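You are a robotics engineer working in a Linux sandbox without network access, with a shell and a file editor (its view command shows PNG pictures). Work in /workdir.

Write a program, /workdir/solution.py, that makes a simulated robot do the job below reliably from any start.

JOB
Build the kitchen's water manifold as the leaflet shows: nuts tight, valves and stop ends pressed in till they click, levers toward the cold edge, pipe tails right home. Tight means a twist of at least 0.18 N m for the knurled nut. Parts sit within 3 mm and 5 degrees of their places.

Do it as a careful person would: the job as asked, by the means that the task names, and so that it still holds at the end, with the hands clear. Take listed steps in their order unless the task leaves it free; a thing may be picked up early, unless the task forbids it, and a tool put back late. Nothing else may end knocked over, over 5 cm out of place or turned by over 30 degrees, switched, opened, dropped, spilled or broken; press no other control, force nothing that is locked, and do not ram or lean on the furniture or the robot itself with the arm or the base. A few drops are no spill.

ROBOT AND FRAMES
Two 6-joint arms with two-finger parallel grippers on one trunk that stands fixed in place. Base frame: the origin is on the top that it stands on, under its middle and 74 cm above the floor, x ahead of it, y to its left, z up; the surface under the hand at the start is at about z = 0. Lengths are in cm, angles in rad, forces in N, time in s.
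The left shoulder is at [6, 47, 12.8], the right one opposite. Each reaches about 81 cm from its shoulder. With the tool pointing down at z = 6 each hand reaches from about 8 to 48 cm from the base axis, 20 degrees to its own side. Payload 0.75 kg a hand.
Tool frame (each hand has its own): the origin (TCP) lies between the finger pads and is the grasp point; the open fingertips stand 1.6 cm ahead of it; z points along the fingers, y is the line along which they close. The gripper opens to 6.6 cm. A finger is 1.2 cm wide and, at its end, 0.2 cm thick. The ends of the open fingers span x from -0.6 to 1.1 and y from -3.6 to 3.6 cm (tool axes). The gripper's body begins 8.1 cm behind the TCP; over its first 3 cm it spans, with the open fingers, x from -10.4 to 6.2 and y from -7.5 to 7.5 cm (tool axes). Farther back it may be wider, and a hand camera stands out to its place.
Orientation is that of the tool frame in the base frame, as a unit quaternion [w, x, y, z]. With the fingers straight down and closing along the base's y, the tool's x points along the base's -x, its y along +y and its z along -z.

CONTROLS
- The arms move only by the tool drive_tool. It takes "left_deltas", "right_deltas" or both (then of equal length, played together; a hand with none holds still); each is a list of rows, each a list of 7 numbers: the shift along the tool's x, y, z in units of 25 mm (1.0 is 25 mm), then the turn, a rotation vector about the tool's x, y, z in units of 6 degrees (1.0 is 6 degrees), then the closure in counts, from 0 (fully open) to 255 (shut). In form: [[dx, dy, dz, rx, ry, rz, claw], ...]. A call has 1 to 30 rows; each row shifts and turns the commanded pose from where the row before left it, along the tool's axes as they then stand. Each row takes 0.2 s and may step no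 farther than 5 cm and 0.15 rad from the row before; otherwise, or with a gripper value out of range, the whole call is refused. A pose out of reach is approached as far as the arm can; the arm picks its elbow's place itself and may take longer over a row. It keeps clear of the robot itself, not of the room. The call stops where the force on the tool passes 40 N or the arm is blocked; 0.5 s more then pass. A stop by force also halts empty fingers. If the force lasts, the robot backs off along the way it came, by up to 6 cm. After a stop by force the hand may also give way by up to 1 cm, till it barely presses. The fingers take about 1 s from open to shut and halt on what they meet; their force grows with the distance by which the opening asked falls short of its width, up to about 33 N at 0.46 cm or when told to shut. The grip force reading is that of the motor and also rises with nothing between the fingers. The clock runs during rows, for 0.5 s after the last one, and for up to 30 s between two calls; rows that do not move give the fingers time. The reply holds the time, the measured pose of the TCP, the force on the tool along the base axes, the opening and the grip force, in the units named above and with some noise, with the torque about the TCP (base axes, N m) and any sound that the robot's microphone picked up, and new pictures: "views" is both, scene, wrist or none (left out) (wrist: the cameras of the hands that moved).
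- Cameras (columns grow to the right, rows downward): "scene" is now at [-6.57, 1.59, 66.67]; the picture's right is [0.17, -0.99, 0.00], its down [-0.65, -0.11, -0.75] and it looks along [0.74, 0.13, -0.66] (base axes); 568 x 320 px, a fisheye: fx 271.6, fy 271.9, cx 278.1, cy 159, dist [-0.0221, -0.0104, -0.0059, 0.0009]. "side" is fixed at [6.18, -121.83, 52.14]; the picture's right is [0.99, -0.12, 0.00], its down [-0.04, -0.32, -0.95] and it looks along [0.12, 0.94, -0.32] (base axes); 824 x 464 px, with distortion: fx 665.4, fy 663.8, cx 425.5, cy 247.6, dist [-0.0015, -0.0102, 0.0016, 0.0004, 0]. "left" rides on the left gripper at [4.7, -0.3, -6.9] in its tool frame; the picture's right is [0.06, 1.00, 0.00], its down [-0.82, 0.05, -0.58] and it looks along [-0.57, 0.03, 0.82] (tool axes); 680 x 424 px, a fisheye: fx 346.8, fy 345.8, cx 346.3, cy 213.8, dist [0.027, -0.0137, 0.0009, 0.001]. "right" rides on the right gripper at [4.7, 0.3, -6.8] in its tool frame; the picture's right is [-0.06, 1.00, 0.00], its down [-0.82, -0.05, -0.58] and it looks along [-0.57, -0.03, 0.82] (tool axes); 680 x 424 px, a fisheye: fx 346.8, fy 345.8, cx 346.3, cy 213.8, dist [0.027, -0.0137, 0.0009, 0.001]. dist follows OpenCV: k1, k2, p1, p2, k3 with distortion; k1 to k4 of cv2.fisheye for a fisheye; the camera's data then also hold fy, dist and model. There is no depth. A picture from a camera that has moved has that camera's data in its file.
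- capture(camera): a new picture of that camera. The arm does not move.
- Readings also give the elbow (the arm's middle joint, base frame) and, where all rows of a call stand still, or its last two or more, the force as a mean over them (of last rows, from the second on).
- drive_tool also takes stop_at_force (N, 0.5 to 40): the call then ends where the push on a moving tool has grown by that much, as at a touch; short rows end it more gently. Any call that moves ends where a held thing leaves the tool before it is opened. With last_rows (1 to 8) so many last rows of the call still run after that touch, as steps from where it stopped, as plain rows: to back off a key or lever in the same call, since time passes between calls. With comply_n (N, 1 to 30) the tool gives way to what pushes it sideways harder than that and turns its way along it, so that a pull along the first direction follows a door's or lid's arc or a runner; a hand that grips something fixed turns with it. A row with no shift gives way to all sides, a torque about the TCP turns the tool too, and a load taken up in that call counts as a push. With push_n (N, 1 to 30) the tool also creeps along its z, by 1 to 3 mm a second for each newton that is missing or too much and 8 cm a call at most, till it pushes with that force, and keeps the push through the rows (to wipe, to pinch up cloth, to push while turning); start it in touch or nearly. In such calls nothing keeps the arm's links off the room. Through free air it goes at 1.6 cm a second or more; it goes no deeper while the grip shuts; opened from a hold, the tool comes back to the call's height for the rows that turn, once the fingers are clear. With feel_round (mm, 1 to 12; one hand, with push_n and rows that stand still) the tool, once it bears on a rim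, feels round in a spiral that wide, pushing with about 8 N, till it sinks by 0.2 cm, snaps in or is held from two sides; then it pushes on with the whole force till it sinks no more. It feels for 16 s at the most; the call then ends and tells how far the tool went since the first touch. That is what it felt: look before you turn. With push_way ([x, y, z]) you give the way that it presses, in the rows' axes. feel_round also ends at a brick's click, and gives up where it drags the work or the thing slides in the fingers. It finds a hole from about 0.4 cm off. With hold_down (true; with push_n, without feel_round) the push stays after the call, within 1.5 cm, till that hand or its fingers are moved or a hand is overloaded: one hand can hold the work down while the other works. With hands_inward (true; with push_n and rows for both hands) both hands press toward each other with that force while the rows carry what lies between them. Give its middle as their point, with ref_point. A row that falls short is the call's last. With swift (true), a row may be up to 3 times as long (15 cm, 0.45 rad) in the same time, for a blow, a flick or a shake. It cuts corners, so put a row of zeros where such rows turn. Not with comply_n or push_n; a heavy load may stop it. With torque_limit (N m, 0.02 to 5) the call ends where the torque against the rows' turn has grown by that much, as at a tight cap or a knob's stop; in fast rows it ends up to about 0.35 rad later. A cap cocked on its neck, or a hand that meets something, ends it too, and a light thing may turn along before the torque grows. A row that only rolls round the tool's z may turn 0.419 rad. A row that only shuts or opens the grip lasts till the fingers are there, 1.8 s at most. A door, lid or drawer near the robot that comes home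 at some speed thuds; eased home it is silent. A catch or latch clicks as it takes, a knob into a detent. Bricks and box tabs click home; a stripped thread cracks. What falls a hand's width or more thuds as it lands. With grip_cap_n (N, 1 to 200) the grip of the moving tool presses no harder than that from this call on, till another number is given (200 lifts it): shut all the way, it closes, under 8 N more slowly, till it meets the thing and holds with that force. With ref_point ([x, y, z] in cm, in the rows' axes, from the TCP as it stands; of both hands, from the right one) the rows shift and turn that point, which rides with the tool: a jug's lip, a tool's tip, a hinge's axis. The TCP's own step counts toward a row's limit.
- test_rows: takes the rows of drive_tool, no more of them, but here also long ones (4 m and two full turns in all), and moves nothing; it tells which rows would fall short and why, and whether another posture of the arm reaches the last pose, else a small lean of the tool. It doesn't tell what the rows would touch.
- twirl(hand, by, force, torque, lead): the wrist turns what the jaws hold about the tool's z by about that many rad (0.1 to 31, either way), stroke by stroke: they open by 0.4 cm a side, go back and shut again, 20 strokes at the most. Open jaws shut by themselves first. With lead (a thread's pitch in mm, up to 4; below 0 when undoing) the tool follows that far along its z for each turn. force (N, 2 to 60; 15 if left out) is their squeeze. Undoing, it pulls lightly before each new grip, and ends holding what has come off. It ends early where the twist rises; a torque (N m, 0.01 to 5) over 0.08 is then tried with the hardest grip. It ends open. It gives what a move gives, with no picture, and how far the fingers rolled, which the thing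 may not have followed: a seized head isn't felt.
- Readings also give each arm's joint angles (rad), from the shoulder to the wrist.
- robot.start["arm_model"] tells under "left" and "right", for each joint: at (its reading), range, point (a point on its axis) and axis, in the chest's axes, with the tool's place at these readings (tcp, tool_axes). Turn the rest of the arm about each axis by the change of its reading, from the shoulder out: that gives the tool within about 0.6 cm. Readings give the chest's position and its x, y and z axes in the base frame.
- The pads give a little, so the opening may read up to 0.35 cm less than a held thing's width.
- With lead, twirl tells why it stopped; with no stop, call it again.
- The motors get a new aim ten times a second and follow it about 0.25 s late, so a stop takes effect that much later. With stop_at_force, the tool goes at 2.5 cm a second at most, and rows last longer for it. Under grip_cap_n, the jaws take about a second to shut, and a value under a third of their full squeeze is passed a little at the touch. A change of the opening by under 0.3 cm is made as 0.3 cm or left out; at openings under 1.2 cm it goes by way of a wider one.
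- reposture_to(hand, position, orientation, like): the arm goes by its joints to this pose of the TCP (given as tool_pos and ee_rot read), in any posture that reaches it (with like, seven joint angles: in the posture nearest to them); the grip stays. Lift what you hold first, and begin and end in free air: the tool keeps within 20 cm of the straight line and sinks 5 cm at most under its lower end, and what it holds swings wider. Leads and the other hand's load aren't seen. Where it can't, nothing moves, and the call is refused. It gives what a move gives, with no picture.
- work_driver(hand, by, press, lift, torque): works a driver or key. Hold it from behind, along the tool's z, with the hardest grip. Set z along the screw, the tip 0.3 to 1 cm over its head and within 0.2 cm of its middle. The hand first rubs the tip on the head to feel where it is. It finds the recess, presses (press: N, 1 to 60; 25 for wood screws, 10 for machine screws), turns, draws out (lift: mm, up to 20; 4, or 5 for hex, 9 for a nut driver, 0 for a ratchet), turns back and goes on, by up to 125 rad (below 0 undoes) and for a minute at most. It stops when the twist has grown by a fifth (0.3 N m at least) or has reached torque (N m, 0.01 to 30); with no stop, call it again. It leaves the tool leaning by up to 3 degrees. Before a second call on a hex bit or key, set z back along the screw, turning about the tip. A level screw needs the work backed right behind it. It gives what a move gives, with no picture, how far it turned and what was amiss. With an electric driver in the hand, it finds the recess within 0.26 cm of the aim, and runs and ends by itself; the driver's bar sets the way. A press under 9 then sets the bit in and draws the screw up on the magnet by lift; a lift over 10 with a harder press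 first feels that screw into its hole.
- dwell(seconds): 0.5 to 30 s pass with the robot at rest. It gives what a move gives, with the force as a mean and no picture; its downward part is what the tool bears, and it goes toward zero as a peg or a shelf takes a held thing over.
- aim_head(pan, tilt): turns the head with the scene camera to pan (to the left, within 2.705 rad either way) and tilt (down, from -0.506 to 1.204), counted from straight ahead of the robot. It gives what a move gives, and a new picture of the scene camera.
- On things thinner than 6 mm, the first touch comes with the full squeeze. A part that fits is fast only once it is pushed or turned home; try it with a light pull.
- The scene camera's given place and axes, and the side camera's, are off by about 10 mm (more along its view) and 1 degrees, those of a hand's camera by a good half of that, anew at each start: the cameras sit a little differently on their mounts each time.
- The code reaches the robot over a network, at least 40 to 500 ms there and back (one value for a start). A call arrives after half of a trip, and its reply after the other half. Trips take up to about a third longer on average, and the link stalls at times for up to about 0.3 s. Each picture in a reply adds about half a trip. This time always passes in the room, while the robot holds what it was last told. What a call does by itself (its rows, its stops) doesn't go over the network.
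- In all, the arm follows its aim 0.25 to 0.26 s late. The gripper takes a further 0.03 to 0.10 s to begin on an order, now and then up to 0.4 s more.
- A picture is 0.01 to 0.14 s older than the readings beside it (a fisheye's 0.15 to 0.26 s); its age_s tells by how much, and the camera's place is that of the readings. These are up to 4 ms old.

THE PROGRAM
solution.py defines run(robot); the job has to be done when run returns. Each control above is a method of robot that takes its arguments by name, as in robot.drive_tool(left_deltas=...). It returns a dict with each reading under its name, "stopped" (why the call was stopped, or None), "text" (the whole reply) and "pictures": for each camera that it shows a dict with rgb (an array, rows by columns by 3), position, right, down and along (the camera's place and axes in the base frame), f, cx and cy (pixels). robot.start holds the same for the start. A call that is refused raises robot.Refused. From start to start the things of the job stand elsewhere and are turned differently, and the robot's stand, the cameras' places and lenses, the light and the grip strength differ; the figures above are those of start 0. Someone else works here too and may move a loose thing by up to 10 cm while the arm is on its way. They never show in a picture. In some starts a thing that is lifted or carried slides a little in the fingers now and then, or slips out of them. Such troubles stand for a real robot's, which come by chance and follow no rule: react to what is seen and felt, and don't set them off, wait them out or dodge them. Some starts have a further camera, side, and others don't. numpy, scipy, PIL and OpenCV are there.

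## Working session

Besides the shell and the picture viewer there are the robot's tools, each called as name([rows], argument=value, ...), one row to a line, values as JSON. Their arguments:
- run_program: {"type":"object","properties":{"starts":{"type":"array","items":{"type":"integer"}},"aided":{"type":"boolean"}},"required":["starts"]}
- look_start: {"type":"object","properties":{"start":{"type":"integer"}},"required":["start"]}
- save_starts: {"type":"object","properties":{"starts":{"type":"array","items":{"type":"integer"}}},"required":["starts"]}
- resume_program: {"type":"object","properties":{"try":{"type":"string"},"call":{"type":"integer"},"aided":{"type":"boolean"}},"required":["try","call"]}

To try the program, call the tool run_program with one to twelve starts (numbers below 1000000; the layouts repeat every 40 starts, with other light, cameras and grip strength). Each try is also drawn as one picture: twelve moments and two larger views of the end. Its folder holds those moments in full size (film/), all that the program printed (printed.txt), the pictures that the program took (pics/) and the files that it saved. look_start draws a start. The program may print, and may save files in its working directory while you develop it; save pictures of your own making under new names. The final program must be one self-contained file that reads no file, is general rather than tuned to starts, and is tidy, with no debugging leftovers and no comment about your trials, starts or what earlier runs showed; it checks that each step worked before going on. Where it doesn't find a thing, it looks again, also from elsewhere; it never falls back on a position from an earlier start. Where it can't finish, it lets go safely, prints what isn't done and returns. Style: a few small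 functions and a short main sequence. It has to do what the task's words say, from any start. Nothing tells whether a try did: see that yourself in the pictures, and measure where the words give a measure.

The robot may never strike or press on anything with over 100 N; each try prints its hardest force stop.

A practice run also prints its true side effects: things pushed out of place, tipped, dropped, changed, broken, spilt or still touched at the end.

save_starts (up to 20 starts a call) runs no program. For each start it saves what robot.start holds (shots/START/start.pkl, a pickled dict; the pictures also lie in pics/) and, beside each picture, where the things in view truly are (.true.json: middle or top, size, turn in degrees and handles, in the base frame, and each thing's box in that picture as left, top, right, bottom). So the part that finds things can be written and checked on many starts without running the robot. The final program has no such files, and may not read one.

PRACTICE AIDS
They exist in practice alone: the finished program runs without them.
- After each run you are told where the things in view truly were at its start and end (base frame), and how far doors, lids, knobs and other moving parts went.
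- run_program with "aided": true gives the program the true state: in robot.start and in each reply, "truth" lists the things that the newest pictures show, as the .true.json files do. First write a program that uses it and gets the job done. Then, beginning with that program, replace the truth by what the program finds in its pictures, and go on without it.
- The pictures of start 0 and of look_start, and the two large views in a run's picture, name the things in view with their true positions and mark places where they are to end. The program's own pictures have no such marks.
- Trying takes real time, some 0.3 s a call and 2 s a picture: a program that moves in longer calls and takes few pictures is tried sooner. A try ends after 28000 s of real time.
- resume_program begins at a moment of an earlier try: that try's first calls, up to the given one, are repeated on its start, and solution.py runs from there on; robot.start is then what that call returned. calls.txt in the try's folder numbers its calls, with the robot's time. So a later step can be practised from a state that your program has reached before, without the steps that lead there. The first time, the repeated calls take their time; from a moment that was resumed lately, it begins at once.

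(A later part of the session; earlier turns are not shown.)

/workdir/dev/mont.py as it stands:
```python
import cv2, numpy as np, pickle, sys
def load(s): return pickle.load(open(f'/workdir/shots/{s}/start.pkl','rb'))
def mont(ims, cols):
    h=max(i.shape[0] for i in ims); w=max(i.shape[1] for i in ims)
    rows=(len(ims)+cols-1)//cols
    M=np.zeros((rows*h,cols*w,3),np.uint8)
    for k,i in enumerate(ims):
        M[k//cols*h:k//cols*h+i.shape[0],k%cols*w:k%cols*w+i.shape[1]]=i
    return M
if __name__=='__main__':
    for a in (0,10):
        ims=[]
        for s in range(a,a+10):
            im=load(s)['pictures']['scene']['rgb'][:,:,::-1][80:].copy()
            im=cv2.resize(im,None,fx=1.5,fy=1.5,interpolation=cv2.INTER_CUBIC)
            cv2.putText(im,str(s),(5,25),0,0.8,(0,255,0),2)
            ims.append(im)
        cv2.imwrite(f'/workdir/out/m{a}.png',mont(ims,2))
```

```bash
cd /workdir; cat src/h_bench.py src/i_plan.py
```

```text
# ---------------------------------------------------------------- the bench and what is on it

# A seat's place is given on the plate. A part that is let down into it with the force may stop this much short.
# It is home when it looks no more than this much too high or, where no such height is given, when it has clicked.
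Seat = namedtuple("Seat", "step name x y z yaw force short high")
SEATS = ([Seat(1, name, 0, y, FLOOR, 0, 8, 0.55, 0.3) for name, y in (("hot manifold", ROW), ("cold manifold", -ROW))]
         + [Seat(2, "clamp", x, 0, 3.1, np.pi / 2, 4, 0.5, 0.35) for x in (-STUD, STUD)]
         + [Seat(3, "nut", x, 0, 4.5, 0, 4, 1.4, 0.75) for x in (-STUD, STUD)]
         + [Seat(4, name, x, y, 4.28, 0, 12, 0.8, None)
            for name, y in (("red valve", ROW), ("blue valve", -ROW)) for x in PORTS[:3]]
         + [Seat(5, "stop end", PORTS[3], y, 4.28, 0, 12, 0.8, None) for y in (ROW, -ROW)]
         + [Seat(6, "pipe", x, y, 8.3, 0, 4, 0.8, 0.3) for y in (ROW, -ROW) for x in PORTS[:3]])

AREA = ((8, 56), (-60, 64))
LOOKOUTS = {"left": [(32, 54, -90), (32, 40, -90), (32, 27, -80), (40, 38, 0), (29, 34, -20), (24, 12, -55)],
            "right": [(27, -48, 85), (27, -35, 90), (27, -22, 80), (29, -40, 10), (25, -24, 35), (24, -6, 60)]}
ROBOT = ([rod(4.7, (0, 4.5)), rod(3.7, (0, 11))]
         + [block((-20, x), (-2.3, 2.3), (0, top)) for x, top in ((2.5, 15), (1.2, 18), (0, 21), (-3, 40))]
         + [rod(radius, (0, top), at=shift(6, y)) for y in (47, -47) for radius, top in ((10.3, 2), (9.3, 14), (5, 40))])
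TRAY_AND_LEAFLET = ([block((11, 32), (-17, 13), (0, 7)), block((14, 30), (-15, 11), (7, 11))]
                    + [block((17.5 + x, 40), (16, 51), (0, 1.43 * (x + 1))) for x in range(14)])


def middle(thing):
    return apply(thing.pose, (thing.low + thing.high) / 2)


def upright(thing):
    return thing.pose[2, 2] > 0.9


def best_views(views, point, count=3):
    def worth(view):
        return view.sample(view.pixels(point[None, None]), view.clear)[0, 0] * unit(point - view.pose[:3, 3])[2] ** 6
    return sorted(views, key=worth, reverse=True)[:count]


def overlap(a, b):
    return b.distance(apply(a.pose, np.linspace(a.low, a.high, 11)[3:8])).min() < 0.1


class Bench:
    """What is known of the things on the bench."""

    def __init__(self, arms):
        self.arms, self.failures = arms, 0
        self.fixtures = [Thing("robot", ROBOT, np.eye(4))]
        self.plate, self.rack, self.loose, self.fitted = None, None, [], {}

    def assembly(self):
        return [self.plate, *self.fitted.values()]

    def things(self, *but):
        return [thing for thing in [*self.assembly(), self.rack, *self.loose] if thing and thing not in but]

    def obstacles(self, *but):
        return self.things(*but) + self.fixtures

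    def missing(self, name):
        return KINDS[name].count - sum(thing.name == name for thing in self.things())

    def seat_pose(self, seat):
        return self.plate.pose @ shift(seat.x, seat.y, seat.z) @ turn(z=seat.yaw)

    def due_seats(self):
        """The empty seats of the leaflet's first unfinished step, those farthest from the rack's arm first."""
        empty = [seat for seat in SEATS if seat not in self.fitted]
        return sorted((seat for seat in empty if seat.step == empty[0].step),
                      key=lambda seat: -norm(self.seat_pose(seat)[:3, 3] - self.arms[1].shoulder))

    def seat_of(self, part):
        """The due seat that the part has entered, if any."""
        for seat in self.due_seats():
            offset = inv(self.seat_pose(seat)) @ part.pose
            near = norm(offset[:2, 3]) < 0.6 and offset[2, 3] < max(1.15, seat.short)
            if seat.name == part.name and offset[2, 2] > 0.98 and near:
                return seat
        return None

    def holes(self):
        return apply(self.rack.pose, np.insert(HOLES, 2, 0, 1))

    def bare_spots(self, points, relief):
        """Poses on the bench, between the arms, at which the points stay clear of everything."""
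        poses = [self.rack.pose @ shift(x, y) @ turn(z=yaw)
                 for x in range(-15, 16, 3) for y in range(16, 41, 3) for yaw in turns(30)]
        return np.array([pose for pose in poses if relief.headroom(apply(pose, points), 1.5).min() > -0.1]).reshape(-1, 4, 4)

    def stands(self, kind, relief):
        """The poses in which a part can be set aside: in an empty hole of the rack, or on the bare bench."""
        if kind.name not in PEG_FEET:
            return self.bare_spots(kind.points, relief)
        spots = self.holes()[relief.headroom(self.holes(), 0.6) > -RACK_TOP - 0.1] + PEG_FEET[kind.name] * UP
        return np.array([shift(*spot) @ turn(z=yaw) for spot in spots for yaw in turns(30)]).reshape(-1, 4, 4)

    def may_rest(self, thing, relief):
        if upright(thing) and thing.name in PEG_FEET:
            return norm((self.holes() - thing.pose[:3, 3]) / (1, 1, 1.8), axis=1).min() < 1.3
        heights = relief.headroom(apply(thing.pose, KINDS[thing.name].points))
        return np.median(heights) > 0 and heights.min() < 1.9

    def confirm(self, guess, views):
        """The guess fitted to the views, or None if they do not bear it out."""
        thing = fit(guess, best_views(views, middle(guess)), self.things(), (0.06, 0.06, 0.3, 1, 1, 0.4), frame=shift(*middle(guess)))
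        if thing.support < 0.5 or thing.seen < 40:
            return None
        thing.support += 0.1 * (upright(thing) and thing.name != "clamp")
        thing.pose = shift(z=max(0, -apply(thing.pose, KINDS[thing.name].points)[:, 2].min())) @ thing.pose
        return thing

    def candidates(self, kind, views, floor):
        relief = Relief(self.obstacles(*self.loose))
        for rest, marks, yaws in kind.rests:
            shape = Thing(kind.name, kind.solids, shift(z=floor) @ rest)
            found = search(shape, [(colour, floor + height) for colour, height in marks], views, AREA, yaws, 80)
            guesses = [guess for guess in (shape.at(pose) for _, pose in found) if self.may_rest(guess, relief)]
            for guess in guesses[:kind.count + 3]:
                if (thing := self.confirm(guess, views)) and self.may_rest(thing, relief):
                    yield thing
        for seat in self.due_seats() if self.failures and not floor else []:
            for height in (0, 0.8) if seat.name == kind.name else []:
                thing = self.confirm(Thing(kind.name, kind.solids, shift(z=height) @ self.seat_pose(seat)), views)
                if thing and self.seat_of(thing):
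                    yield thing

    def find_plate(self, views):
        """Follows the plate, with all that is on it, if it was moved."""
        def attempt(pose):
            return fit(whole.at(pose), best_views(views, pose[:3, 3], 2), [], (0.003, 0.003, 0.1, 1, 1, 0.1))

        whole = joined(self.assembly())
        if attempt(whole.pose).support < 0.4:
            area = [(centre - 14, centre + 14) for centre in whole.pose[:2, 3]]
            marks = PLATE_MARKS + [("brass", 2.7)] * bool(self.fitted)
            poses = [whole.pose] + [pose for _, pose in search(whole.at(np.eye(4)), marks, views, area, turns(3), 4)]
            self.displace(self.assembly(), max(map(attempt, poses), key=lambda seen: seen.support).pose)

    def find_rack(self, views):
        shape = Thing("rack", rack(), np.eye(4))
        found = search(shape, [("hole", RACK_TOP + 0.01)], views, ((12, 44), (-48, -8)), np.arange(-20, 21, 2) * DEG, 1)
        if not found:
            raise Mishap("the rack is not to be seen")
        if not self.rack:
            self.fixtures.append(Thing("tray and leaflet", TRAY_AND_LEAFLET, found[0][1]))
        self.rack = shape.at(found[0][1])

    def recognise(self, views):
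        """Takes the best-supported candidates that do not overlap as the loose parts."""
        self.find_plate(views)
        self.find_rack(views)
        self.loose = []
        for floor in 0, RACK_TOP, 4:
            found = [thing for kind in KINDS.values() if self.missing(kind.name)
                     for thing in self.candidates(kind, views, floor)]
            for thing in sorted(found, key=lambda thing: -thing.support):
                note("   cand", thing.name, thing.support, thing.seen, middle(thing), thing.pose[2, 2])
                rivals = self.loose if self.seat_of(thing) else self.things(self.rack, self.plate)
                if (self.missing(thing.name) and not any(overlap(thing, known) or overlap(known, thing) for known in rivals)
                        and self.confirm(thing, views)):
                    self.loose.append(thing)
        note("SURVEY missing", {name: self.missing(name) for name in KINDS if self.missing(name)})

    def displace(self, things, pose):
        """Moves the things, as one, so that the first has this pose; returns that motion."""
        motion = pose @ inv(things[0].pose)
        for thing in things:
            thing.pose = motion @ thing.pose
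        return motion

    def locate(self, things, view):
        """Moves the things, which rest on the bench as one, to where the view shows them, as far as it shows that
        surely; returns the motion."""
        whole = joined(things)
        seen = fit(whole, [view], self.things(*things), (0.003, 0.003, 0.03, 0.5, 0.5, 0.1))
        sure = np.linalg.solve(seen.certainty + np.diag([1, 1, 1, 600, 600, 1]), seen.certainty @ gap(whole.pose, seen.pose))
        note("  locate", whole.name, seen.support, seen.seen, gap(whole.pose, seen.pose) / U, sure[3:5])
        if seen.support < 0.35:
            raise Mishap(f"the {whole.name} is not where it was")
        return self.displace(things, whole.pose @ step(sure))

    def centred(self, place, site, view):
        """The place, moved into line with the bore that is to take the part, if the view shows one there."""
        bores = [(apply(thing.pose, solid.middle), thing, solid) for thing in site for solid in thing.solids
                 if solid.colour == "hole" and solid.radius > 0.7]
        for centre, host, bore in bores:
            aside = (place[:3, 3] - centre) * (1, 1, 0)
            if norm(aside) < 0.8:
                mouth = Thing("mouth", [solid for solid in host.solids if solid.distance(bore.middle) < 0.25],
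                              shift(*aside) @ host.pose)
                seen = fit(mouth, [view], self.things(host), (0.002, 0.002, 0.002, 0.2, 0.2, 0.02), 0.4, shift(*centre))
                note("  mouth", seen.support, seen.seen, (seen.pose - mouth.pose)[:3, 3])
                if seen.support > 0.6:
                    return shift(*apply(seen.pose, bore.middle) - centre - aside) @ place
        return place


# ---------------------------------------------------------------- planning

REGRIP = 2.0
HUBS = np.array([shift(x, 0, 22) @ turn(*spin) for x in (22, 32) for spin in Rotation.random(150, 1).as_rotvec()])


def other(bench, arm):
    return bench.arms[arm is bench.arms[0]]


class Route:
    """Prices the ways of a part to one of its targets: straight, by way of a stand on which it is gripped anew,
    and by way of the other hand."""

    def __init__(self, bench, part, targets):
        self.bench, self.part, self.kind, self.targets = bench, part, KINDS[part.name], targets
        self.relief = Relief(bench.obstacles(part))
        self.stands = bench.stands(self.kind, self.relief)

    def effort(self, arm, poses, holds, in_air=False):
        """How awkward it is for the hand to have the part at each pose with each hold; infinite where it cannot."""
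        tools = poses[:, None] @ holds["pose"]
        lean = np.arccos(np.clip(-tools[..., 2, 2], -1, 1))
        if in_air:
            room = np.minimum(arm.room(tools, self.part), arm.room(tools @ shift(z=-8), self.part))
            able, costs = (room > 0.1) & (arm.sign * tools[..., 1, 2] < -0.3), 0.2 * lean
        else:
            room = np.minimum(arm.room(tools, self.part), arm.room(shift(z=2.5) @ tools, self.part))
            able, costs = (room > 0) & (lean < 0.8), lean + 3 * lean ** 2
        costs += 2 * np.maximum(0, 0.35 - room) + 0.02 * abs(arm.joints_for(tools)[..., 5]) + holds["price"]
        costs += 0.5 * max(0, self.bench.failures - 1) * np.random.random(costs.shape)
        for width in set(holds["width"]):
            some = able & (holds["width"] == width)
            costs[some] += self.relief.crowding(tools[some], hand_points(width + SPARE))
        return np.where(able, costs, np.inf)

    @cached_property
    def stand_costs(self):
        costs = np.full(len(self.stands), np.inf)
        for arm in self.bench.arms:
            onward = self.effort(arm, self.targets, self.kind.holds).min(0)
            able = np.isfinite(onward)
            costs = np.minimum(costs, (self.effort(arm, self.stands, self.kind.holds[able]) + onward[able]).min(1, initial=np.inf))
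        return costs + REGRIP

    def set_down(self, arm, holds, by_stand):
        """For each hold the least cost to the end, and the place where the hand then sets the part down."""
        places, costs = self.targets, self.effort(arm, self.targets, holds)
        if by_stand:
            useful = np.argsort(self.stand_costs)[:150]
            places = np.concatenate([places, self.stands[useful]])
            costs = np.vstack([costs, self.effort(arm, self.stands[useful], holds) + self.stand_costs[useful, None]])
        return costs.min(0), places[costs.argmin(0)]

    @cache
    def takings(self, taker):
        onward = self.set_down(taker, self.kind.holds, True)[0]
        holds = self.kind.holds[np.isfinite(onward)]
        return holds, self.effort(taker, HUBS, holds, True) + onward[np.isfinite(onward)]

    def pass_on(self, arm, hold):
        """The least cost to the end by way of the other hand, with the hub where they meet and that hand's hold."""
        holds, costs = self.takings(other(self.bench, arm))
        costs = costs + self.effort(arm, HUBS, hold[None], True) + REGRIP
        giver = Thing("hand", fingers(hold["width"] + SPARE) + HAND_BODY, hold["pose"])
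        for k in np.flatnonzero(np.isfinite(costs).any(0)):
            free = giver.distance(apply(holds[k]["pose"], hand_points(holds[k]["width"] + SPARE))).min()
            costs[:, k] += np.inf if free < 0.15 else max(0, 1 - free)
        if not np.isfinite(costs).any():
            return np.inf, None, None
        hub, k = np.unravel_index(costs.argmin(), costs.shape)
        return costs[hub, k], HUBS[hub], holds[k]

    def cheapest(self, offers):
        """Of the offers, each an arm with holds and their costs so far, the best: its cost, arm and hold,
        where to bring the part, and the other hand's hold if that is to take it there."""
        best = (np.inf,)
        for regrips in 0, 1:
            for arm, holds, costs in offers:
                if len(holds) and best[0] > regrips * REGRIP + costs.min():
                    onward, places = self.set_down(arm, holds, regrips > 0)
                    k = (costs + onward).argmin()
                    best = min(best, (costs[k] + onward[k], arm, holds[k], places[k], None), key=lambda plan: plan[0])
        for arm, holds, costs in offers:
            for k in np.argsort(costs)[:12]:
                if best[0] > 2 * REGRIP + costs[k]:
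                    onward, hub, taken = self.pass_on(arm, holds[k])
                    best = min(best, (costs[k] + onward, arm, holds[k], hub, taken), key=lambda plan: plan[0])
        return best

    def plan(self):
        """The best plan for the part as it rests or is held."""
        offers = [(arm, np.array([(arm.hold, arm.width, 0)], HOLD), np.zeros(1))
                  for arm in self.bench.arms if arm.held is self.part]
        for arm in [] if offers else self.bench.arms:
            costs = self.effort(arm, self.part.pose[None], self.kind.holds)[0]
            offers.append((arm, self.kind.holds[np.isfinite(costs)], costs[np.isfinite(costs)]))
        return self.cheapest(offers)
```

```bash
cd /workdir; cat src/j_moves.py src/k_job.py src/z_main.py; cat dev/full.py dev/logger.py
```

```text
# ---------------------------------------------------------------- moves

SLIPS = [shift(x, 0, z) @ turn(y=angle * DEG) for x, z in ((0, 0), (0.7, 0), (-0.7, 0), (0, 0.7), (0, -0.7))
         for angle in range(-48, 49, 12)]
TRIES = [(0, 0), (0, 0), (0.14, 0), (-0.14, 0), (0, 0.14), (0, -0.14)]


def bulk(arm):
    """Points of the hand and of what it holds, in the tool's frame."""
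    points = hand_points(round(arm.opening * 2) / 2)
    return np.vstack([points, apply(inv(arm.hold), KINDS[arm.held.name].points)]) if arm.held else points


def travel(bench, arm, goal, **options):
    """Goes to the goal, or as little above it as need be, by a short way that keeps clear of everything."""
    def lifted(pose, height, hub=None):
        x, y, z = pose[:3, 3]
        return arm.within_reach(shift(*np.subtract(hub or (x, y), (x, y)), max(0, height - z)) @ pose)

    def price(path):
        poses = np.array([arm.pose_at(q) for q in path])
        headroom = relief.headroom(points @ poses[:, :3, :3].swapaxes(1, 2) + poses[:, None, :3, 3], 1.8).min(1)
        return len(path) + 10 * np.maximum(0, 1.5 - headroom).sum() + 500 * max(0, -0.05 - arm.room(poses).min())

    relief, points, start = Relief(bench.obstacles(arm.held)), bulk(arm), arm.pose_at(arm.aim)
    goal = arm.within_reach(goal)
    goal = lifted(goal, goal[2, 3] + min(6, 0.7 - relief.headroom(apply(goal, points), 0.6).min()))
    arm.align()
    arm.trim = np.zeros(6)
    paths = [arm.path([lifted(start, height), *(lifted(end, height, hub) for end in (start, goal) if hub),
                       lifted(goal, height), goal])
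             for hub in (None, (30, 18 * arm.sign)) for height in (0, 12, 15, 18, 21, 24, 28)]
    note("  travel", arm.side, goal[:3, 3], np.argmin([price(p) for p in paths]), min(map(price, paths)))
    arm.follow(min(paths, key=price), **options)


def look(bench, arm, goal):
    travel(bench, arm, goal, rest=2, views="wrist")
    return View(arm)


def check_hold(bench, arm, view):
    """Learns from the view how the held part sits in the fingers, in which it may have slid or swung.
    Returns whether it has done so."""
    pad, part = arm.pose @ shift(*PAD), arm.held
    seen = best_fit(part, view, bench.things(part), (0.01, 0.04, 0.02, 0.3, 0.05, 0.3), pad, SLIPS, 0.33 if part.name == "nut" else 0.55)
    slip = gap(pad, seen.pose @ inv(part.pose) @ pad)
    note("  held", seen.support, seen.seen, slip / U)
    part.pose, arm.hold = seen.pose, inv(seen.pose) @ arm.pose
    return norm(slip[:3]) > 5 * DEG or norm(slip[3:]) > 0.6


def survey(bench):
    """Looks over the whole bench, after repeated mishaps from other places than before."""
    views = []
    for arm in bench.arms:
        arm.grip(FULL_OPENING)
        for lookout in LOOKOUTS[arm.side]:
            spots = lookout + np.random.uniform(-1, 1, (20, 3)) * (7, 7, 50) * (bench.failures > 1)
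            goals = [arm.within_reach(facing(np.array([x, y, 0]), azimuth * DEG, 0.1, 34)) for x, y, azimuth in spots]
            views.append(look(bench, arm, max(goals, key=lambda goal: min(arm.room(goal), 0.15))))
        travel(bench, arm, arm.home)
    bench.recognise(views)


def way_up(tool):
    """The steepest way along the pads."""
    return unit(UP - tool[2, 1] * tool[:3, 1])


def aloof(tool):
    """A pose that is clear of a part between the fingers, and has it in view."""
    return shift(*2.5 * way_up(tool)) @ tool @ shift(z=-6.5)


def grasp(arm, part, hold, way):
    """Comes to the part against the way and grips it."""
    tool, width = part.pose @ hold["pose"], hold["width"]
    arm.grip(width + SPARE)
    arm.settle(shift(*2.5 * way) @ tool, way, 0.12)
    arm.move(tool, pace=0.5)
    short = way @ (arm.pose - tool)[:3, 3]
    if short > 0.12:
        arm.move(shift(*-short * way) @ tool)
    miss = gap(tool, arm.pose)
    arm.grip(0)
    note("  gripped", arm.opening, miss / U, gap(tool, arm.pose) / U)
    if abs(arm.opening + 0.1 - width) > 0.4:
        arm.grip(max(width, arm.opening) + SPARE)
        raise Mishap(f"the fingers missed the {part.name}")
    arm.held, arm.hold, arm.width = part, hold["pose"] @ step(miss * (0, 1, 0, 1, 0, 1)), width


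def release(arm, way):
    arm.bear(0)
    arm.held = None
    arm.grip(arm.width + SPARE)
    arm.move(shift(*way) @ arm.pose_at(arm.aim), pace=1.0)


def take_turn(bench, arm):
    """Sends the other arm home."""
    idle = other(bench, arm)
    if not idle.at_home():
        travel(bench, idle, idle.home)


def pick(bench, arm, part, hold):
    take_turn(bench, arm)
    arm.grip(hold["width"] + 2.5)
    view, frame = look(bench, arm, aloof(part.pose @ hold["pose"])), shift(*middle(part))
    shifts = [shift(*x * part.pose[:3, 0]) for x in np.arange(-part.high[0], part.high[0] + 0.1, 1.2)]
    seen = best_fit(part, view, bench.things(part), (0.03, 0.03, 0.2, 0.6, 0.6, 0.12), frame, shifts, 0.85)
    note("  spot", part.name, seen.support, seen.seen, gap(frame, seen.pose @ inv(part.pose) @ frame) / U)
    if seen.support < 0.42 or norm(middle(seen) - middle(part)) > 1.5:
        raise Mishap(f"the {part.name} is not where it was")
    part.pose = seen.pose
    grasp(arm, part, hold, way_up(part.pose @ hold["pose"]))
    if not bench.seat_of(part):
        arm.move(shift(z=2.5) @ part.pose @ arm.hold, pace=0.6)


def hand_over(bench, giver, hub, hold):
    part, taker = giver.held, other(bench, giver)
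    take_turn(bench, giver)
    if check_hold(bench, giver, look(bench, giver, hub @ giver.hold)):
        return
    taker.grip(hold["width"] + 2.5)
    travel(bench, taker, part.pose @ hold["pose"] @ shift(z=-12))
    taker.move(part.pose @ hold["pose"] @ shift(z=-6), rest=2, views="wrist")
    seen = fit(part, [View(taker)], [Thing("fingers", fingers(giver.opening), giver.pose)], [0.03] * 3 + [0.5] * 3, 1.0)
    note("  offered", seen.support, seen.seen, gap(part.pose, seen.pose) / U)
    part.pose = seen.pose
    grasp(taker, part, hold, -(part.pose @ hold["pose"])[:3, 2])
    release(giver, -9 * giver.pose[:3, 2])
    travel(bench, giver, giver.home)


def sink(arm, goal, force):
    """Lets the hand down toward the goal and, where it sticks, presses harder step by step up to the force.
    It gives up if it is pushed aside. Returns its height above the goal."""
    start, height = arm.pose, arm.pose[2, 3] - goal[2, 3]
    while height > -0.8:
        if arm.press:
            arm.bear(arm.press)
        else:
            arm.move(shift(z=height - 0.55) @ goal, pace=0.2)
        before, height = height, arm.pose[2, 3] - goal[2, 3]
        stuck = before - height < 0.1 or not arm.press and arm.force[2] > 12
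        note("  lower", float(arm.press), gap(goal @ inv(arm.hold), arm.held.pose) / U if arm.held else gap(goal, arm.pose) / U, arm.force, "snap" * arm.clicked)
        if stuck and arm.press >= force or norm((arm.pose - start)[:2, 3]) > 0.45:
            break
        if stuck and not arm.press:
            arm.aim = arm.joints
        arm.press = arm.press + 4 if stuck else arm.press * (arm.press > 4)
    return height


def shove(arm, goal, most):
    """Presses straight down, harder step by step up to this force, till there is a click."""
    for force in range(16, most + 1, 3):
        if arm.clicked or norm(arm.force) > 34 or arm.pose[2, 3] < goal[2, 3] - 0.7:
            break
        arm.bear(force)
        note("  poke", float(arm.press), (arm.pose - goal)[:3, 3], arm.force, arm.clicked, "held" * bool(arm.held))


def withstands_pull(arm):
    """Tells whether the held part stays down under a light pull."""
    arm.bear(0)
    limit = arm.pose[2, 3] + 0.4
    for _ in range(2):
        if arm.pose[2, 3] < limit:
            arm.bear(-8)
            note("  pull", arm.pose[2, 3] - limit + 0.4, arm.force)
    stays = arm.pose[2, 3] < limit
    arm.bear(0)
    return stays


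def take_aim(bench, arm, place, site):
    """Checks the hold and the site in the newest picture; returns where the place truly is."""
    view = View(arm)
    if check_hold(bench, arm, view):
        raise Mishap(f"the {arm.held.name} has slid in the fingers")
    return bench.centred(bench.locate(site, view) @ place, site, view) if site else place


def enter(bench, arm, place, site, force, short):
    """Brings the held part down to its place in the site, the things that are to take it, till it is at most
    this much short of it. It aims anew whenever it lands on a rim. Returns the true place."""
    entry = max(0, -Relief(bench.obstacles(arm.held)).headroom(apply(place, KINDS[arm.held.name].points), 0.45).min())
    look(bench, arm, shift(z=entry + 1) @ place @ arm.hold @ shift(-1.5, 0, -3.5))
    place = take_aim(bench, arm, place, site)
    arm.move(shift(z=entry + 2.7) @ place @ arm.hold, pace=1.5)
    for offset in TRIES:
        arm.move(shift(z=entry + 0.8) @ place @ arm.hold, pace=0.6, rest=1, views="wrist")
        place = take_aim(bench, arm, place, site)
        goal = shift(*offset) @ place @ arm.hold
        arm.settle(shift(z=entry + 0.7) @ goal, UP, 0.08, inv(arm.hold)[:3, 3])
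        if -0.8 < sink(arm, goal, force) < short:
            return shift(*offset) @ place
        arm.bear(0)
        arm.move(shift(z=max(1.5, goal[2, 3] + entry + 0.8 - arm.pose[2, 3])) @ arm.pose, pace=0.6)
    raise Mishap(f"the {arm.held.name} does not go in")


def set_aside(bench, arm, place):
    part = arm.held
    place = enter(bench, arm, place, [bench.rack] if part.name in PEG_FEET else [], 4, 0.7)
    release(arm, 2.5 * way_up(arm.pose))
    part.pose = place
    arm.move(arm.pose_at(arm.aim) @ shift(z=-5))


def lay_down(bench, arm):
    """Lets go of the held part just above a bare spot of the bench."""
    tool = hand_pose((0, 0, 0), 0)
    tool[2, 3] = 0.3 - apply(tool, bulk(arm))[:, 2].min()
    goals = bench.bare_spots(apply(tool, bulk(arm)), Relief(bench.obstacles(arm.held))) @ tool
    if len(goals):
        goal = goals[arm.room(goals).argmax()]
        travel(bench, arm, shift(z=3) @ goal)
        arm.move(goal, pace=0.5)
    release(arm, 6 * UP)


def carry(bench, part, targets):
    """Gets the part into a hand that can bring it to one of the targets; returns that arm and target."""
    for _ in range(6):
        cost, *plan = Route(bench, part, targets).plan()
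        if cost == np.inf:
            break
        arm, hold, place, taken = plan
        note("plan", part.name, cost, arm.side, "lean", np.arccos(-(place @ hold["pose"])[2, 2]) / DEG, place[:3, 3], taken is not None)
        if arm.held is not part:
            pick(bench, arm, part, hold)
        if taken is not None:
            hand_over(bench, arm, place, taken)
        elif norm(place[:3, 3] - targets[0, :3, 3]) > 0.1:
            set_aside(bench, arm, place)
        else:
            return arm, place
    raise Mishap(f"the {part.name} is out of reach")


# ---------------------------------------------------------------- the job

PATIENCE, PUSH_FITS, NUT_POST = 9, 4, 2.3


def clicked(bench):
    return any(arm.clicked for arm in bench.arms)


def targets(bench, seat, part):
    """The poses in which the part fits the seat. A nut may start with a slight lean."""
    pose, leans = bench.seat_pose(seat), [np.eye(4)]
    for arm in bench.arms if seat.name == "nut" else []:
        axis = np.cross(unit((inv(pose) @ shift(*arm.shoulder))[:3, 3] * (1, 1, 0)), -UP)
        leans += [turn(*axis * angle * DEG) for angle in (2, 4, 6)]
    poses = np.concatenate([pose @ lean @ KINDS[seat.name].symmetry for lean in leans])
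    return poses[[np.argmin([norm(gap(pose, part.pose)) for pose in poses])]] if bench.seat_of(part) else poses


def choose(bench):
    """The next seat and its part: one that has entered its seat, one that is in hand, or the easiest to bring."""
    parts, costs = [arm.held for arm in bench.arms if arm.held] or bench.loose, {}
    for part in filter(bench.seat_of, parts):
        return bench.seat_of(part), part
    for seat in bench.due_seats():
        if min(costs.values(), default=np.inf) > 2 * REGRIP:
            costs |= {(seat, part): Route(bench, part, targets(bench, seat, part)).plan()[0]
                      for part in parts if part.name == seat.name}
    if min(costs.values(), default=np.inf) == np.inf:
        raise Mishap(f"no {bench.due_seats()[0].name} is to be had")
    return min(costs, key=costs.get)


def free_rolls(bench, arm, tool):
    """The ends of the longest roll that the hand can make about its axis without coming near anything."""
    relief, now = Relief(bench.obstacles(arm.held)), arm.wound(arm.joints_for(tool))
    rolls = np.linspace(-2.8, 2.8, 29)
    free = [relief.headroom(apply(tool @ turn(z=roll - now), skin(HAND_BODY, 2.5)), 1.5).min() > 0.5 for roll in rolls]
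    first, last = max(np.flatnonzero(np.diff(np.r_[0, free, 0])).reshape(-1, 2), key=np.ptp)
    return rolls[first], rolls[last - 1]


def proves_tight(arm):
    """Turns on by tiny steps, and tells whether the twist stays well above what is asked."""
    twists = [0, 0]
    while len(twists) < 18 and min(twists[-2:]) < 0.34:
        arm.nudge(0.025)
        twists.append(arm.twist)
    note("  twists", np.array(twists), arm.opening)
    return np.minimum(twists[1:], twists[:-1]).max() > 0.26


def start_nut(bench, arm, seat, place, first, last):
    """Sets the held nut on its stud and turns it about its own axis till it has caught. Returns its true place."""
    for _ in range(3):
        place = place @ turn(z=arm.wound(arm.joints_for(place @ arm.hold)) - first)
        place = enter(bench, arm, place, bench.assembly(), seat.force, seat.short)
        arm.move(shift(z=-0.3) @ arm.pose)
        arm.wind(last, inv(arm.hold)[:3, 3], torque_limit=0.15)
        if withstands_pull(arm):
            return place
        arm.move(shift(z=2) @ arm.pose, pace=1.0)
    raise Mishap("the nut does not catch the thread")


def screw_on(bench, arm, seat, place):
    """Turns the held nut down, stroke by stroke, till it is tight right from the start of a stroke."""
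    def post():
        tool = place @ hand_pose((0, 0, NUT_POST), 0)
        return tool @ turn(z=arm.wound(arm.joints) - arm.wound(arm.joints_for(tool))) @ shift(-0.1)

    first, last = free_rolls(bench, arm, place @ arm.hold)
    if not (bench.seat_of(arm.held) and withstands_pull(arm)):
        place = start_nut(bench, arm, seat, place, first, last)
    for _ in range(int(80 / (last - first)) + 3):
        arm.bear(0)
        arm.grip(arm.width + SPARE)
        if norm((arm.pose - post())[:3, 3]) > 0.2:
            arm.settle(post(), UP, 0.12)
            arm.bear(0)
        arm.wind(first)
        note("  back", gap(post(), arm.pose) / U)
        arm.grip(0)
        arm.move(shift(z=-0.25) @ arm.pose)
        stopped = arm.wind(last, torque_limit=0.12) or arm.twist > 0.17
        note("  stroke", gap(post(), arm.pose) / U, arm.twist, arm.opening, stopped, arm.wound(arm.joints) - first)
        if stopped and arm.wound(arm.joints) < first + 1.5 and proves_tight(arm):
            return
    raise Mishap("the nut does not get tight")


def bed(bench, arm, seat, place):
    """Lowers a manifold into its cradles clear of their high end wall, and then sets it down against that wall."""
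    if not bench.seat_of(arm.held):
        place = enter(bench, arm, place @ shift(-0.3), bench.assembly(), seat.force, seat.short) @ shift(0.3)
    goal = place @ shift(0.5) @ arm.hold
    arm.bear(0)
    arm.move(shift(z=0.9) @ arm.pose, shift(z=0.9) @ goal, pace=0.2)
    sink(arm, goal, seat.force)


def put_in(bench, arm, seat, place):
    """Lets the held part down into its seat, or sets it right if it has entered that already."""
    if bench.seat_of(arm.held):
        sink(arm, place @ arm.hold, seat.force)
    else:
        place = enter(bench, arm, place, bench.assembly(), seat.force, seat.short)
    if seat.step >= PUSH_FITS:
        shove(arm, place @ arm.hold, 25)


def press_home(bench, arm, seat, part):
    """Presses on the part's rim with both fingertips."""
    tool, top = arm.pose_at(arm.aim), apply(part.pose, (0, 0, part.high[2]))
    tip, proud = np.array([0.4 - np.clip(6 * tool[2, 0], -0.45, 0.45), 0, 1.6]), part.pose[2, 3] - seat.z
    goal = shift(*top - proud * UP - apply(tool, tip)) @ tool
    arm.grip(1.2 if seat.name == "pipe" else 1.7)
    arm.settle(shift(z=proud + 0.8) @ goal, UP, 0.1, tip)
    sink(arm, goal, 8)
    with suppress(Mishap):
        shove(arm, goal, 34)
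    arm.bear(0)
    arm.move(shift(z=proud + 0.8) @ goal, pace=0.6)
    arm.grip(part.high[0] * 2 + SPARE)
    part.pose = bench.seat_pose(seat)


def inspect(bench, arm, seat, part):
    """Draws the hand back and looks at the part in its seat. Tells whether it is home, and whether it points right."""
    arm.move(arm.pose_at(arm.aim) @ shift(z=-6.5), rest=2, views="wrist")
    view, place = View(arm), bench.seat_pose(seat)
    part.pose = shift(z=np.clip(part.pose[2, 3] - place[2, 3], 0, 1)) @ place
    bench.locate([*bench.assembly(), part], view)
    seen = fit(part, [view], bench.things(part), (0.02, 0.02, 0.2, 0.5, 0.5, 0.3))
    miss = gap(bench.seat_pose(seat), seen.pose)
    note("RESULT", *seat[1:4], seen.support, seen.seen, miss / U)
    if seen.support < 0.35 or not bench.seat_of(seen):
        raise Mishap(f"the {part.name} is not in its seat")
    part.pose = seen.pose
    home = miss[5] < seat.high if seat.high else clicked(bench)
    return home, abs(miss[2]) < 3 * DEG or len(KINDS[part.name].symmetry) > 2


def install(bench):
    seat, part = choose(bench)
    arm, place = carry(bench, part, targets(bench, seat, part))
    {1: bed, 3: screw_on}.get(seat.step, put_in)(bench, arm, seat, place)
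    release(arm, 2.5 * way_up(arm.pose))
    home, square = inspect(bench, arm, seat, part)
    for _ in range(2):
        if seat.step >= PUSH_FITS and not home:
            press_home(bench, arm, seat, part)
            home, square = inspect(bench, arm, seat, part)
    if not (home and square):
        raise Mishap(f"the {part.name} is not {'square' if home else 'home'}")
    bench.loose.remove(part)
    bench.fitted[seat] = part
    for arm in bench.arms:
        arm.clicked = False


def clear_hands(bench, keep):
    """Draws the hands back from the work. A part that is not in a seat is kept in hand, or else laid down."""
    for arm in sorted(bench.arms, key=lambda arm: bool(arm.held)):
        if arm.held and not bench.seat_of(arm.held):
            arm.bear(0)
            arm.move(shift(z=3) @ arm.pose, pace=1.0)
            if keep:
                continue
            lay_down(bench, arm)
        elif not arm.at_home():
            arm.width = max(arm.opening, arm.width * bool(arm.held))
            release(arm, -9 * arm.pose[:3, 2])
        travel(bench, arm, arm.home)


def work(bench):
    """Gets ready, as far as that is needed at first or after a mishap, and fits the next part."""
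    if bench.failures:
        clear_hands(bench, keep=bench.failures % 4)
    if not bench.plate:
        bench.plate = calibrate(bench.arms)
        calibrated(bench)
    if not bench.rack or bench.failures and not any(arm.held for arm in bench.arms):
        survey(bench)
        checkpoint(bench)
    install(bench)


def build(bench):
    refused = bench.arms[0].robot.Refused
    while len(bench.fitted) < len(SEATS) and bench.failures < PATIENCE:
        try:
            work(bench)
            bench.failures = 0
        except (Mishap, refused) as mishap:
            print("Trying again:", str(mishap)[:60])
            note("MISHAP", mishap)
            bench.failures += 1
        checkpoint(bench)
    with suppress(Mishap, refused):
        clear_hands(bench, keep=False)
    left = [seat.name for seat in SEATS if seat not in bench.fitted]
    print("Not fitted: " + ", ".join(left) if left else "The manifold is built.")


def run(robot):
    build(Bench([Arm(robot, "left"), Arm(robot, "right")]))
def main(robot):
    build(Bench([Arm(robot, "left"), Arm(robot, "right")]))

import pickle, sys, time, traceback
np.set_printoptions(precision=2, suppress=True, linewidth=200)
class Logger:
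    def __init__(s,robot):
        s._r=robot; s.start=robot.start; s.Refused=robot.Refused; s.log=[('start',{},s.strip(robot.start))]; s.truth=robot.start.get('truth'); s.n=0
    def strip(s,r):
        r=dict(r); r['pictures']={k:{a:b for a,b in v.items() if a!='rgb'} for k,v in r.get('pictures',{}).items()}; return r
    def __getattr__(s,n):
        def f(**kw):
            r=getattr(s._r,n)(**kw); s.log.append((n,kw,s.strip(r))); s.truth=r.get('truth',s.truth); s.n+=1; return r
        return f
    def save(s): pickle.dump(s.log,open('log.pkl','wb'))
LOG=[]
def run(robot):
    robot=Logger(robot); LOG.append(robot)
    try: main(robot)
    except Exception: note('CRASH',traceback.format_exc()); print(traceback.format_exc()[-500:])
    finally: robot.save(); print('calls',robot.n,'cpu %.0f'%time.process_time())
def note(*a):
    with open('notes.txt','a') as f: print(LOG[0].n+LOG[0].n0,*[round(float(x),2) if isinstance(x,(float,np.floating)) else x for x in a],file=f)
def checkpoint(B):
    if not B.rack: return
    r=B.arms[0].robot; T=lambda t:(t.name,t.pose)
    pickle.dump(dict(arms=[{k:getattr(a,k) for k in ('offsets','mount','trim','claw','command','aim','lead','known','hold','width')}|{'held':B.loose.index(a.held) if a.held else None} for a in B.arms],plate=B.plate.pose,rack=B.rack.pose,behind=B.fixtures[1].pose,loose=[T(t) for t in B.loose],fitted={SEATS.index(s):T(t) for s,t in B.fitted.items()}),open('ck%d.pkl'%(r.n+r.n0),'wb'))
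    note('checkpoint',len(B.fitted),'t=%.0f'%B.arms[0].robot.log[-1][2]['time'],'cpu=%.0f'%time.process_time()); r.save()
Logger.n0=0
def restore(robot,f):
    d=pickle.load(open('/workdir/runs/'+f,'rb')); arms=[Arm(robot,'left'),Arm(robot,'right')]; robot.n0=int(f.split('ck')[-1][:-4])
    B=Bench(arms); B.plate=Thing('plate',plate(),d['plate']); B.rack=Thing('rack',rack(),d['rack']); B.fixtures.append(Thing('behind',TRAY_AND_LEAFLET,d['behind']))
    B.loose=[Thing(n,KINDS[n].solids,p) for n,p in d['loose']]; B.fitted={SEATS[k]:Thing(n,KINDS[n].solids,p) for k,(n,p) in d['fitted'].items()}
    for a,s in zip(arms,d['arms']): a.__dict__.update(s); a.held=None if s['held'] is None else B.loose[s['held']]
    pickle.dump({a.side:(a.offsets,a.mount) for a in arms}|{'plate':B.plate.pose},open('cal.pkl','wb'))
    return B
def calibrated(B):
    pickle.dump({a.side:(a.offsets,a.mount) for a in B.arms}|{'plate':B.plate.pose},open('cal.pkl','wb')); note('calibrated')
U=np.array([DEG]*3+[1]*3)
```

```bash
cd /workdir; cat dev/n.sh; grep -n -E "RESULT|MISHAP|^[0-9]+ plan" runs/027_start45/notes.txt | cut -d: -f2- | cut -c1-130 | tail -60
```

```text
#!/bin/bash
# n.sh RUN FIRST LAST [exclude-regex]
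awk -v a=$2 -v b=$3 '$1>=a && $1<=b' /workdir/runs/$1/notes.txt | grep -v -E "cand|settle|travel| cal |${4:-zzzz}" | sed -E 's/ +/ /g; s/\[ /[/g' | cut -c1-${W:-150}
58 plan hot manifold 0.07 left lean 0.0 [24.71  8.31  1.4 ] False
130 MISHAP the hot manifold does not go in
134 plan hot manifold 0.02 left lean 0.26 [24.68  8.24  1.45] False
198 MISHAP the hot manifold does not go in
202 plan hot manifold 0.29 left lean 1.24 [24.68  8.26  1.43] False
245 RESULT hot manifold 0 4.0 0.86 202 [-0.15 -0.22  0.04  0.04 -0.01 -0.08]
245 plan cold manifold 0.24 left lean 0.31 [22.05  0.75  1.4 ] False
322 MISHAP the cold manifold does not go in
326 plan cold manifold 0.04 left lean 0.98 [22.06  0.68  1.39] False
396 MISHAP the cold manifold does not go in
400 plan cold manifold 0.37 left lean 2.04 [22.07  0.72  1.39] False
476 MISHAP the cold manifold does not go in
480 plan cold manifold 0.59 left lean 2.2 [22.08  0.71  1.37] False
546 MISHAP the cold manifold does not go in
589 plan cold manifold 1.62 left lean 0.9 [22.04  0.69  1.38] False
623 RESULT cold manifold 0 -4.0 0.75 211 [-0.53  0.25  0.03  0.14 -0.02 -0.09]
623 plan clamp 0.07 left lean 0.66 [13.18  8.02  3.05] False
649 RESULT clamp -10.8 0 0.84 40 [ 0.02  0.01 -0.35  0.06 -0.03  0.05]
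649 plan clamp 0.09 left lean 0.36 [33.61  0.9   3.13] False
677 RESULT clamp 10.8 0 0.85 54 [ 0.03 -0.29 -0.15  0.12 -0.03 -0.03]
677 plan nut 0.02 left lean 0.55 [13.09  8.05  4.53] False
786 RESULT nut -10.8 0 0.55 51 [ 0.23 -0.03 -5.53 -0.04 -0.05  0.42]
786 plan nut 0.03 left lean 0.61 [33.6   0.92  4.43] False
910 RESULT nut 10.8 0 0.7 52 [ 0.19  0.11  8.37  0.05 -0.04  0.44]
910 plan red valve 0.8 right lean 8.26 [17.86 10.72  4.38] False
947 RESULT red valve -7.2 4.0 0.93 79 [ 1.02 -0.62  0.28  0.08 -0.05  0.16]
947 plan red valve 0.92 right lean 8.12 [22.51  9.21  4.46] False
988 RESULT red valve -2.4 4.0 0.76 122 [-0.3  -0.36  0.85 -0.01 -0.1   0.22]
988 plan red valve 0.83 right lean 8.66 [27.12  7.58  4.27] False
1047 RESULT red valve 2.4 4.0 0.76 121 [ 0.35 -0.04 -0.48 -0.04 -0.09  0.18]
1047 plan blue valve 0.07 right lean 0.62 [15.39  3.16  4.22] False
1125 RESULT blue valve -7.2 -4.0 0.86 115 [ 0.07  0.97  0.67  0.15 -0.19  0.69]
1145 RESULT blue valve -7.2 -4.0 0.85 105 [ 0.79  0.97 -0.1   0.16 -0.09  0.47]
1163 RESULT blue valve -7.2 -4.0 0.81 105 [ 1.19  1.07 -0.52  0.16 -0.08  0.24]
1163 plan blue valve 0.13 right lean 0.8 [19.96  1.65  4.21] False
1258 MISHAP the blue valve does not go in
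1262 plan blue valve 0.06 right lean 2.36 [19.81  1.57  4.22] False
1301 RESULT blue valve -2.4 -4.0 0.82 97 [-0.46  1.26  3.1   0.06 -0.04  0.51]
1320 RESULT blue valve -2.4 -4.0 0.79 89 [ 0.03  0.94  1.12  0.09 -0.05  0.08]
1320 plan blue valve 2.51 right lean 42.62 [32.  0. 22.] True
1344 plan blue valve 0.0 left lean 0.19 [24.37 -0.01  4.3 ] False
1369 RESULT blue valve 2.4 -4.0 0.67 102 [-1.2  -0.06  2.76  0.01 -0.03  0.72]
1385 RESULT blue valve 2.4 -4.0 0.66 95 [-1.01  0.16  0.56 -0.01 -0.04  0.33]
1385 plan stop end 0.85 right lean 7.7 [31.5   6.    4.19] False
1417 RESULT stop end 7.2 4.0 0.78 41 [-0.05 -0.2   0.27 -0.04 -0.03  0.05]
1417 plan stop end 0.05 right lean 1.03 [28.88 -1.62  4.26] False
1453 RESULT stop end 7.2 -4.0 0.66 39 [ 0.1   0.1  -0.14 -0.01  0.02  0.03]
1453 plan pipe 1.0 right lean 16.36 [17.96 10.57  8.38] False
1484 RESULT pipe -7.2 4.0 0.84 63 [ 0.2   0.17 -1.18 -0.01 -0.1   0.09]
1484 plan pipe 1.04 right lean 16.32 [22.62  9.15  8.27] False
1514 RESULT pipe -2.4 4.0 0.84 64 [ 0.02  0.01 -2.35  0.01  0.07 -0.07]
1514 plan pipe 1.05 right lean 16.32 [27.14  7.51  8.35] False
1549 RESULT pipe 2.4 4.0 0.83 64 [ 0.03  0.01  0.07  0.   -0.02 -0.03]
1549 plan pipe 0.1 right lean 0.43 [15.42  3.11  8.3 ] False
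1580 RESULT pipe -7.2 -4.0 0.88 51 [ 0.2   0.09 -1.9   0.08  0.03  0.09]
1580 plan pipe 0.09 right lean 0.27 [19.93  1.58  8.31] False
1611 RESULT pipe -2.4 -4.0 0.82 51 [ 0.14  0.   -3.44  0.09  0.14  0.05]
1611 plan pipe 0.1 right lean 0.4 [24.44 -0.08  8.33] False
1660 RESULT pipe 2.4 -4.0 0.82 51 [ 0.1   0.2   0.13  0.1   0.14 -0.07]
```

```bash
cd /workdir; ls runs/027_start45 | head -30; ls runs/027_start45/film; cat dev/t21.py; cat dev/lib.py
```

```text
cal.pkl
calls.txt
ck1047.pkl
ck1163.pkl
ck1258.pkl
ck130.pkl
ck1320.pkl
ck1385.pkl
ck1417.pkl
ck1453.pkl
ck1484.pkl
ck1514.pkl
ck1549.pkl
ck1580.pkl
ck1611.pkl
ck1660.pkl
ck198.pkl
ck245.pkl
ck322.pkl
ck396.pkl
ck476.pkl
ck546.pkl
ck58.pkl
ck589.pkl
ck623.pkl
ck649.pkl
ck677.pkl
ck786.pkl
ck910.pkl
ck947.pkl
00_0s.png
01_63s.png
02_161s.png
03_285s.png
04_444s.png
05_839s.png
06_1036s.png
07_1418s.png
08_1748s.png
09_2156s.png
10_2942s.png
11_3120s.png
from t10 import *
# t21.py RUN ck x y z n first last : crops round a point from the best views
run,ck=sys.argv[1],int(sys.argv[2]); p=np.array(list(map(float,sys.argv[3:6]))); n=int(sys.argv[6]); a,b=int(sys.argv[7]),int(sys.argv[8])
V,cal,log=runviews(run,0); V=[v for v in V if a<=v.call<=b]
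ims=[]
for v in best_views(V,p,n):
    c=v.pixels(p); s=v.picture['f']/norm(p-v.pose[:3,3]); w=int(float(sys.argv[9])*s) if len(sys.argv)>9 else int(16*s)
    im=cv2.getRectSubPix(v.rgb[:,:,::-1].astype(np.uint8),(w,w),(float(c[0]),float(c[1]))); im=cv2.resize(im,(400,400),interpolation=cv2.INTER_CUBIC)
    cv2.putText(im,str(v.call),(5,20),0,.6,(0,255,0),2); ims.append(im)
save(ims,min(n,3))
import glob, pickle, sys, json
sys.path.insert(0,'/workdir/dev')
for _f in sorted(glob.glob('/workdir/src/[a-x]_*.py')): exec(compile(open(_f).read(),_f,'exec'))
from mont import mont, load
np.set_printoptions(precision=2, suppress=True, linewidth=200)
class Fake:
    def __init__(s,start): s.start=start
def loadrun(d):
    d=glob.glob(f'/workdir/runs/{d}*')[0] if not d.startswith('/') else d
    log=pickle.load(open(d+'/log.pkl','rb'))
    files={c:sorted(glob.glob(d+f'/pics/*_{c}.png'),key=lambda f:int(f.split('/')[-1].split('_')[0])) for c in ('left','right','scene','side')}
    for n,kw,r in log:
        for c,p in r['pictures'].items(): p['file']=files[c].pop(0)
    return log
def mkview(arm,r):
    p=r['pictures'][arm.side]
    if 'rgb' not in p: p['rgb']=cv2.imread(p['file'])[:,:,::-1]
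    arm.take(r); return View(arm)
def overlay(view,things,others=(),zoom=1,crop=None,reach=0.1,gamma=.75):
    im=(255*(view.rgb[:,:,::-1]/255)**gamma).astype(np.uint8); im=cv2.resize(im,None,fx=zoom,fy=zoom,interpolation=cv2.INTER_CUBIC); P=[]
    for t in things:
        e=Edges(view,t,[o for o in list(things)+list(others) if o is not t]); e.seek(t.pose,reach); uv=view.pixels(apply(t.pose,e.points)); P.append(uv)
        m=np.full(len(uv),9.); m[e.found]=e.misses(t.pose)
        for u,k in zip(uv,m): cv2.circle(im,(int((u[0]+.5)*zoom),int((u[1]+.5)*zoom)),1 if zoom>1.5 else 0,(0,255,0) if abs(k)<1.2 else (255,0,255),-1)
    if crop:
        c=(view.pixels(np.mean([apply(t.pose,np.vstack([s.corners for s in t.solids])).mean(0) for t in things],0))*zoom)
        im=cv2.getRectSubPix(im,crop,(float(c[0]),float(c[1])))
    return im
def save(ims,cols,name='a'): cv2.imwrite(f'/workdir/out/{name}.png',mont(ims,cols))
def note(*a): print(*a)
def runviews(d,first=0):
    log=loadrun(d); st=log[0][2]; arms={s:Arm(Fake(st),s) for s in ('left','right')}
    cal=pickle.load(open(glob.glob(f'/workdir/runs/{d}*')[0]+'/cal.pkl','rb'))
    for s,a in arms.items(): a.offsets,a.mount=cal[s]
    V=[]
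    for i,(n,kw,r) in enumerate(log):
        for s in r['pictures']:
            if s in arms and i>first and n!='capture': v=mkview(arms[s],r); v.call=i; V.append(v)
    return V,cal,log
def ortho(v,pose,xr,yr,res=.02,gamma=.7,grid=1):
    X=np.stack(np.meshgrid(np.arange(xr[0],xr[1],res),np.arange(yr[1],yr[0],-res),[0.]),-1)[:,:,0]
    o=cv2.remap(v.rgb,v.pixels(apply(pose,X)).astype(np.float32),None,cv2.INTER_CUBIC); o=(255*np.clip(o/255,0,1)**gamma).astype(np.uint8)[:,:,::-1].copy()
    for x in np.arange(np.ceil(xr[0]),xr[1],grid):
        u=int((x-xr[0])/res); cv2.putText(o,'%g'%x,(u-4,12),0,.35,(0,255,0))
        for y in np.arange(np.ceil(yr[0]),yr[1],grid): cv2.circle(o,(u,int((yr[1]-y)/res)),1,(0,255,0),-1)
    for y in np.arange(np.ceil(yr[0]),yr[1],grid): cv2.putText(o,'%g'%y,(0,int((yr[1]-y)/res)+3),0,.35,(0,255,0))
    return o
U=np.array([DEG]*3+[1]*3)
```

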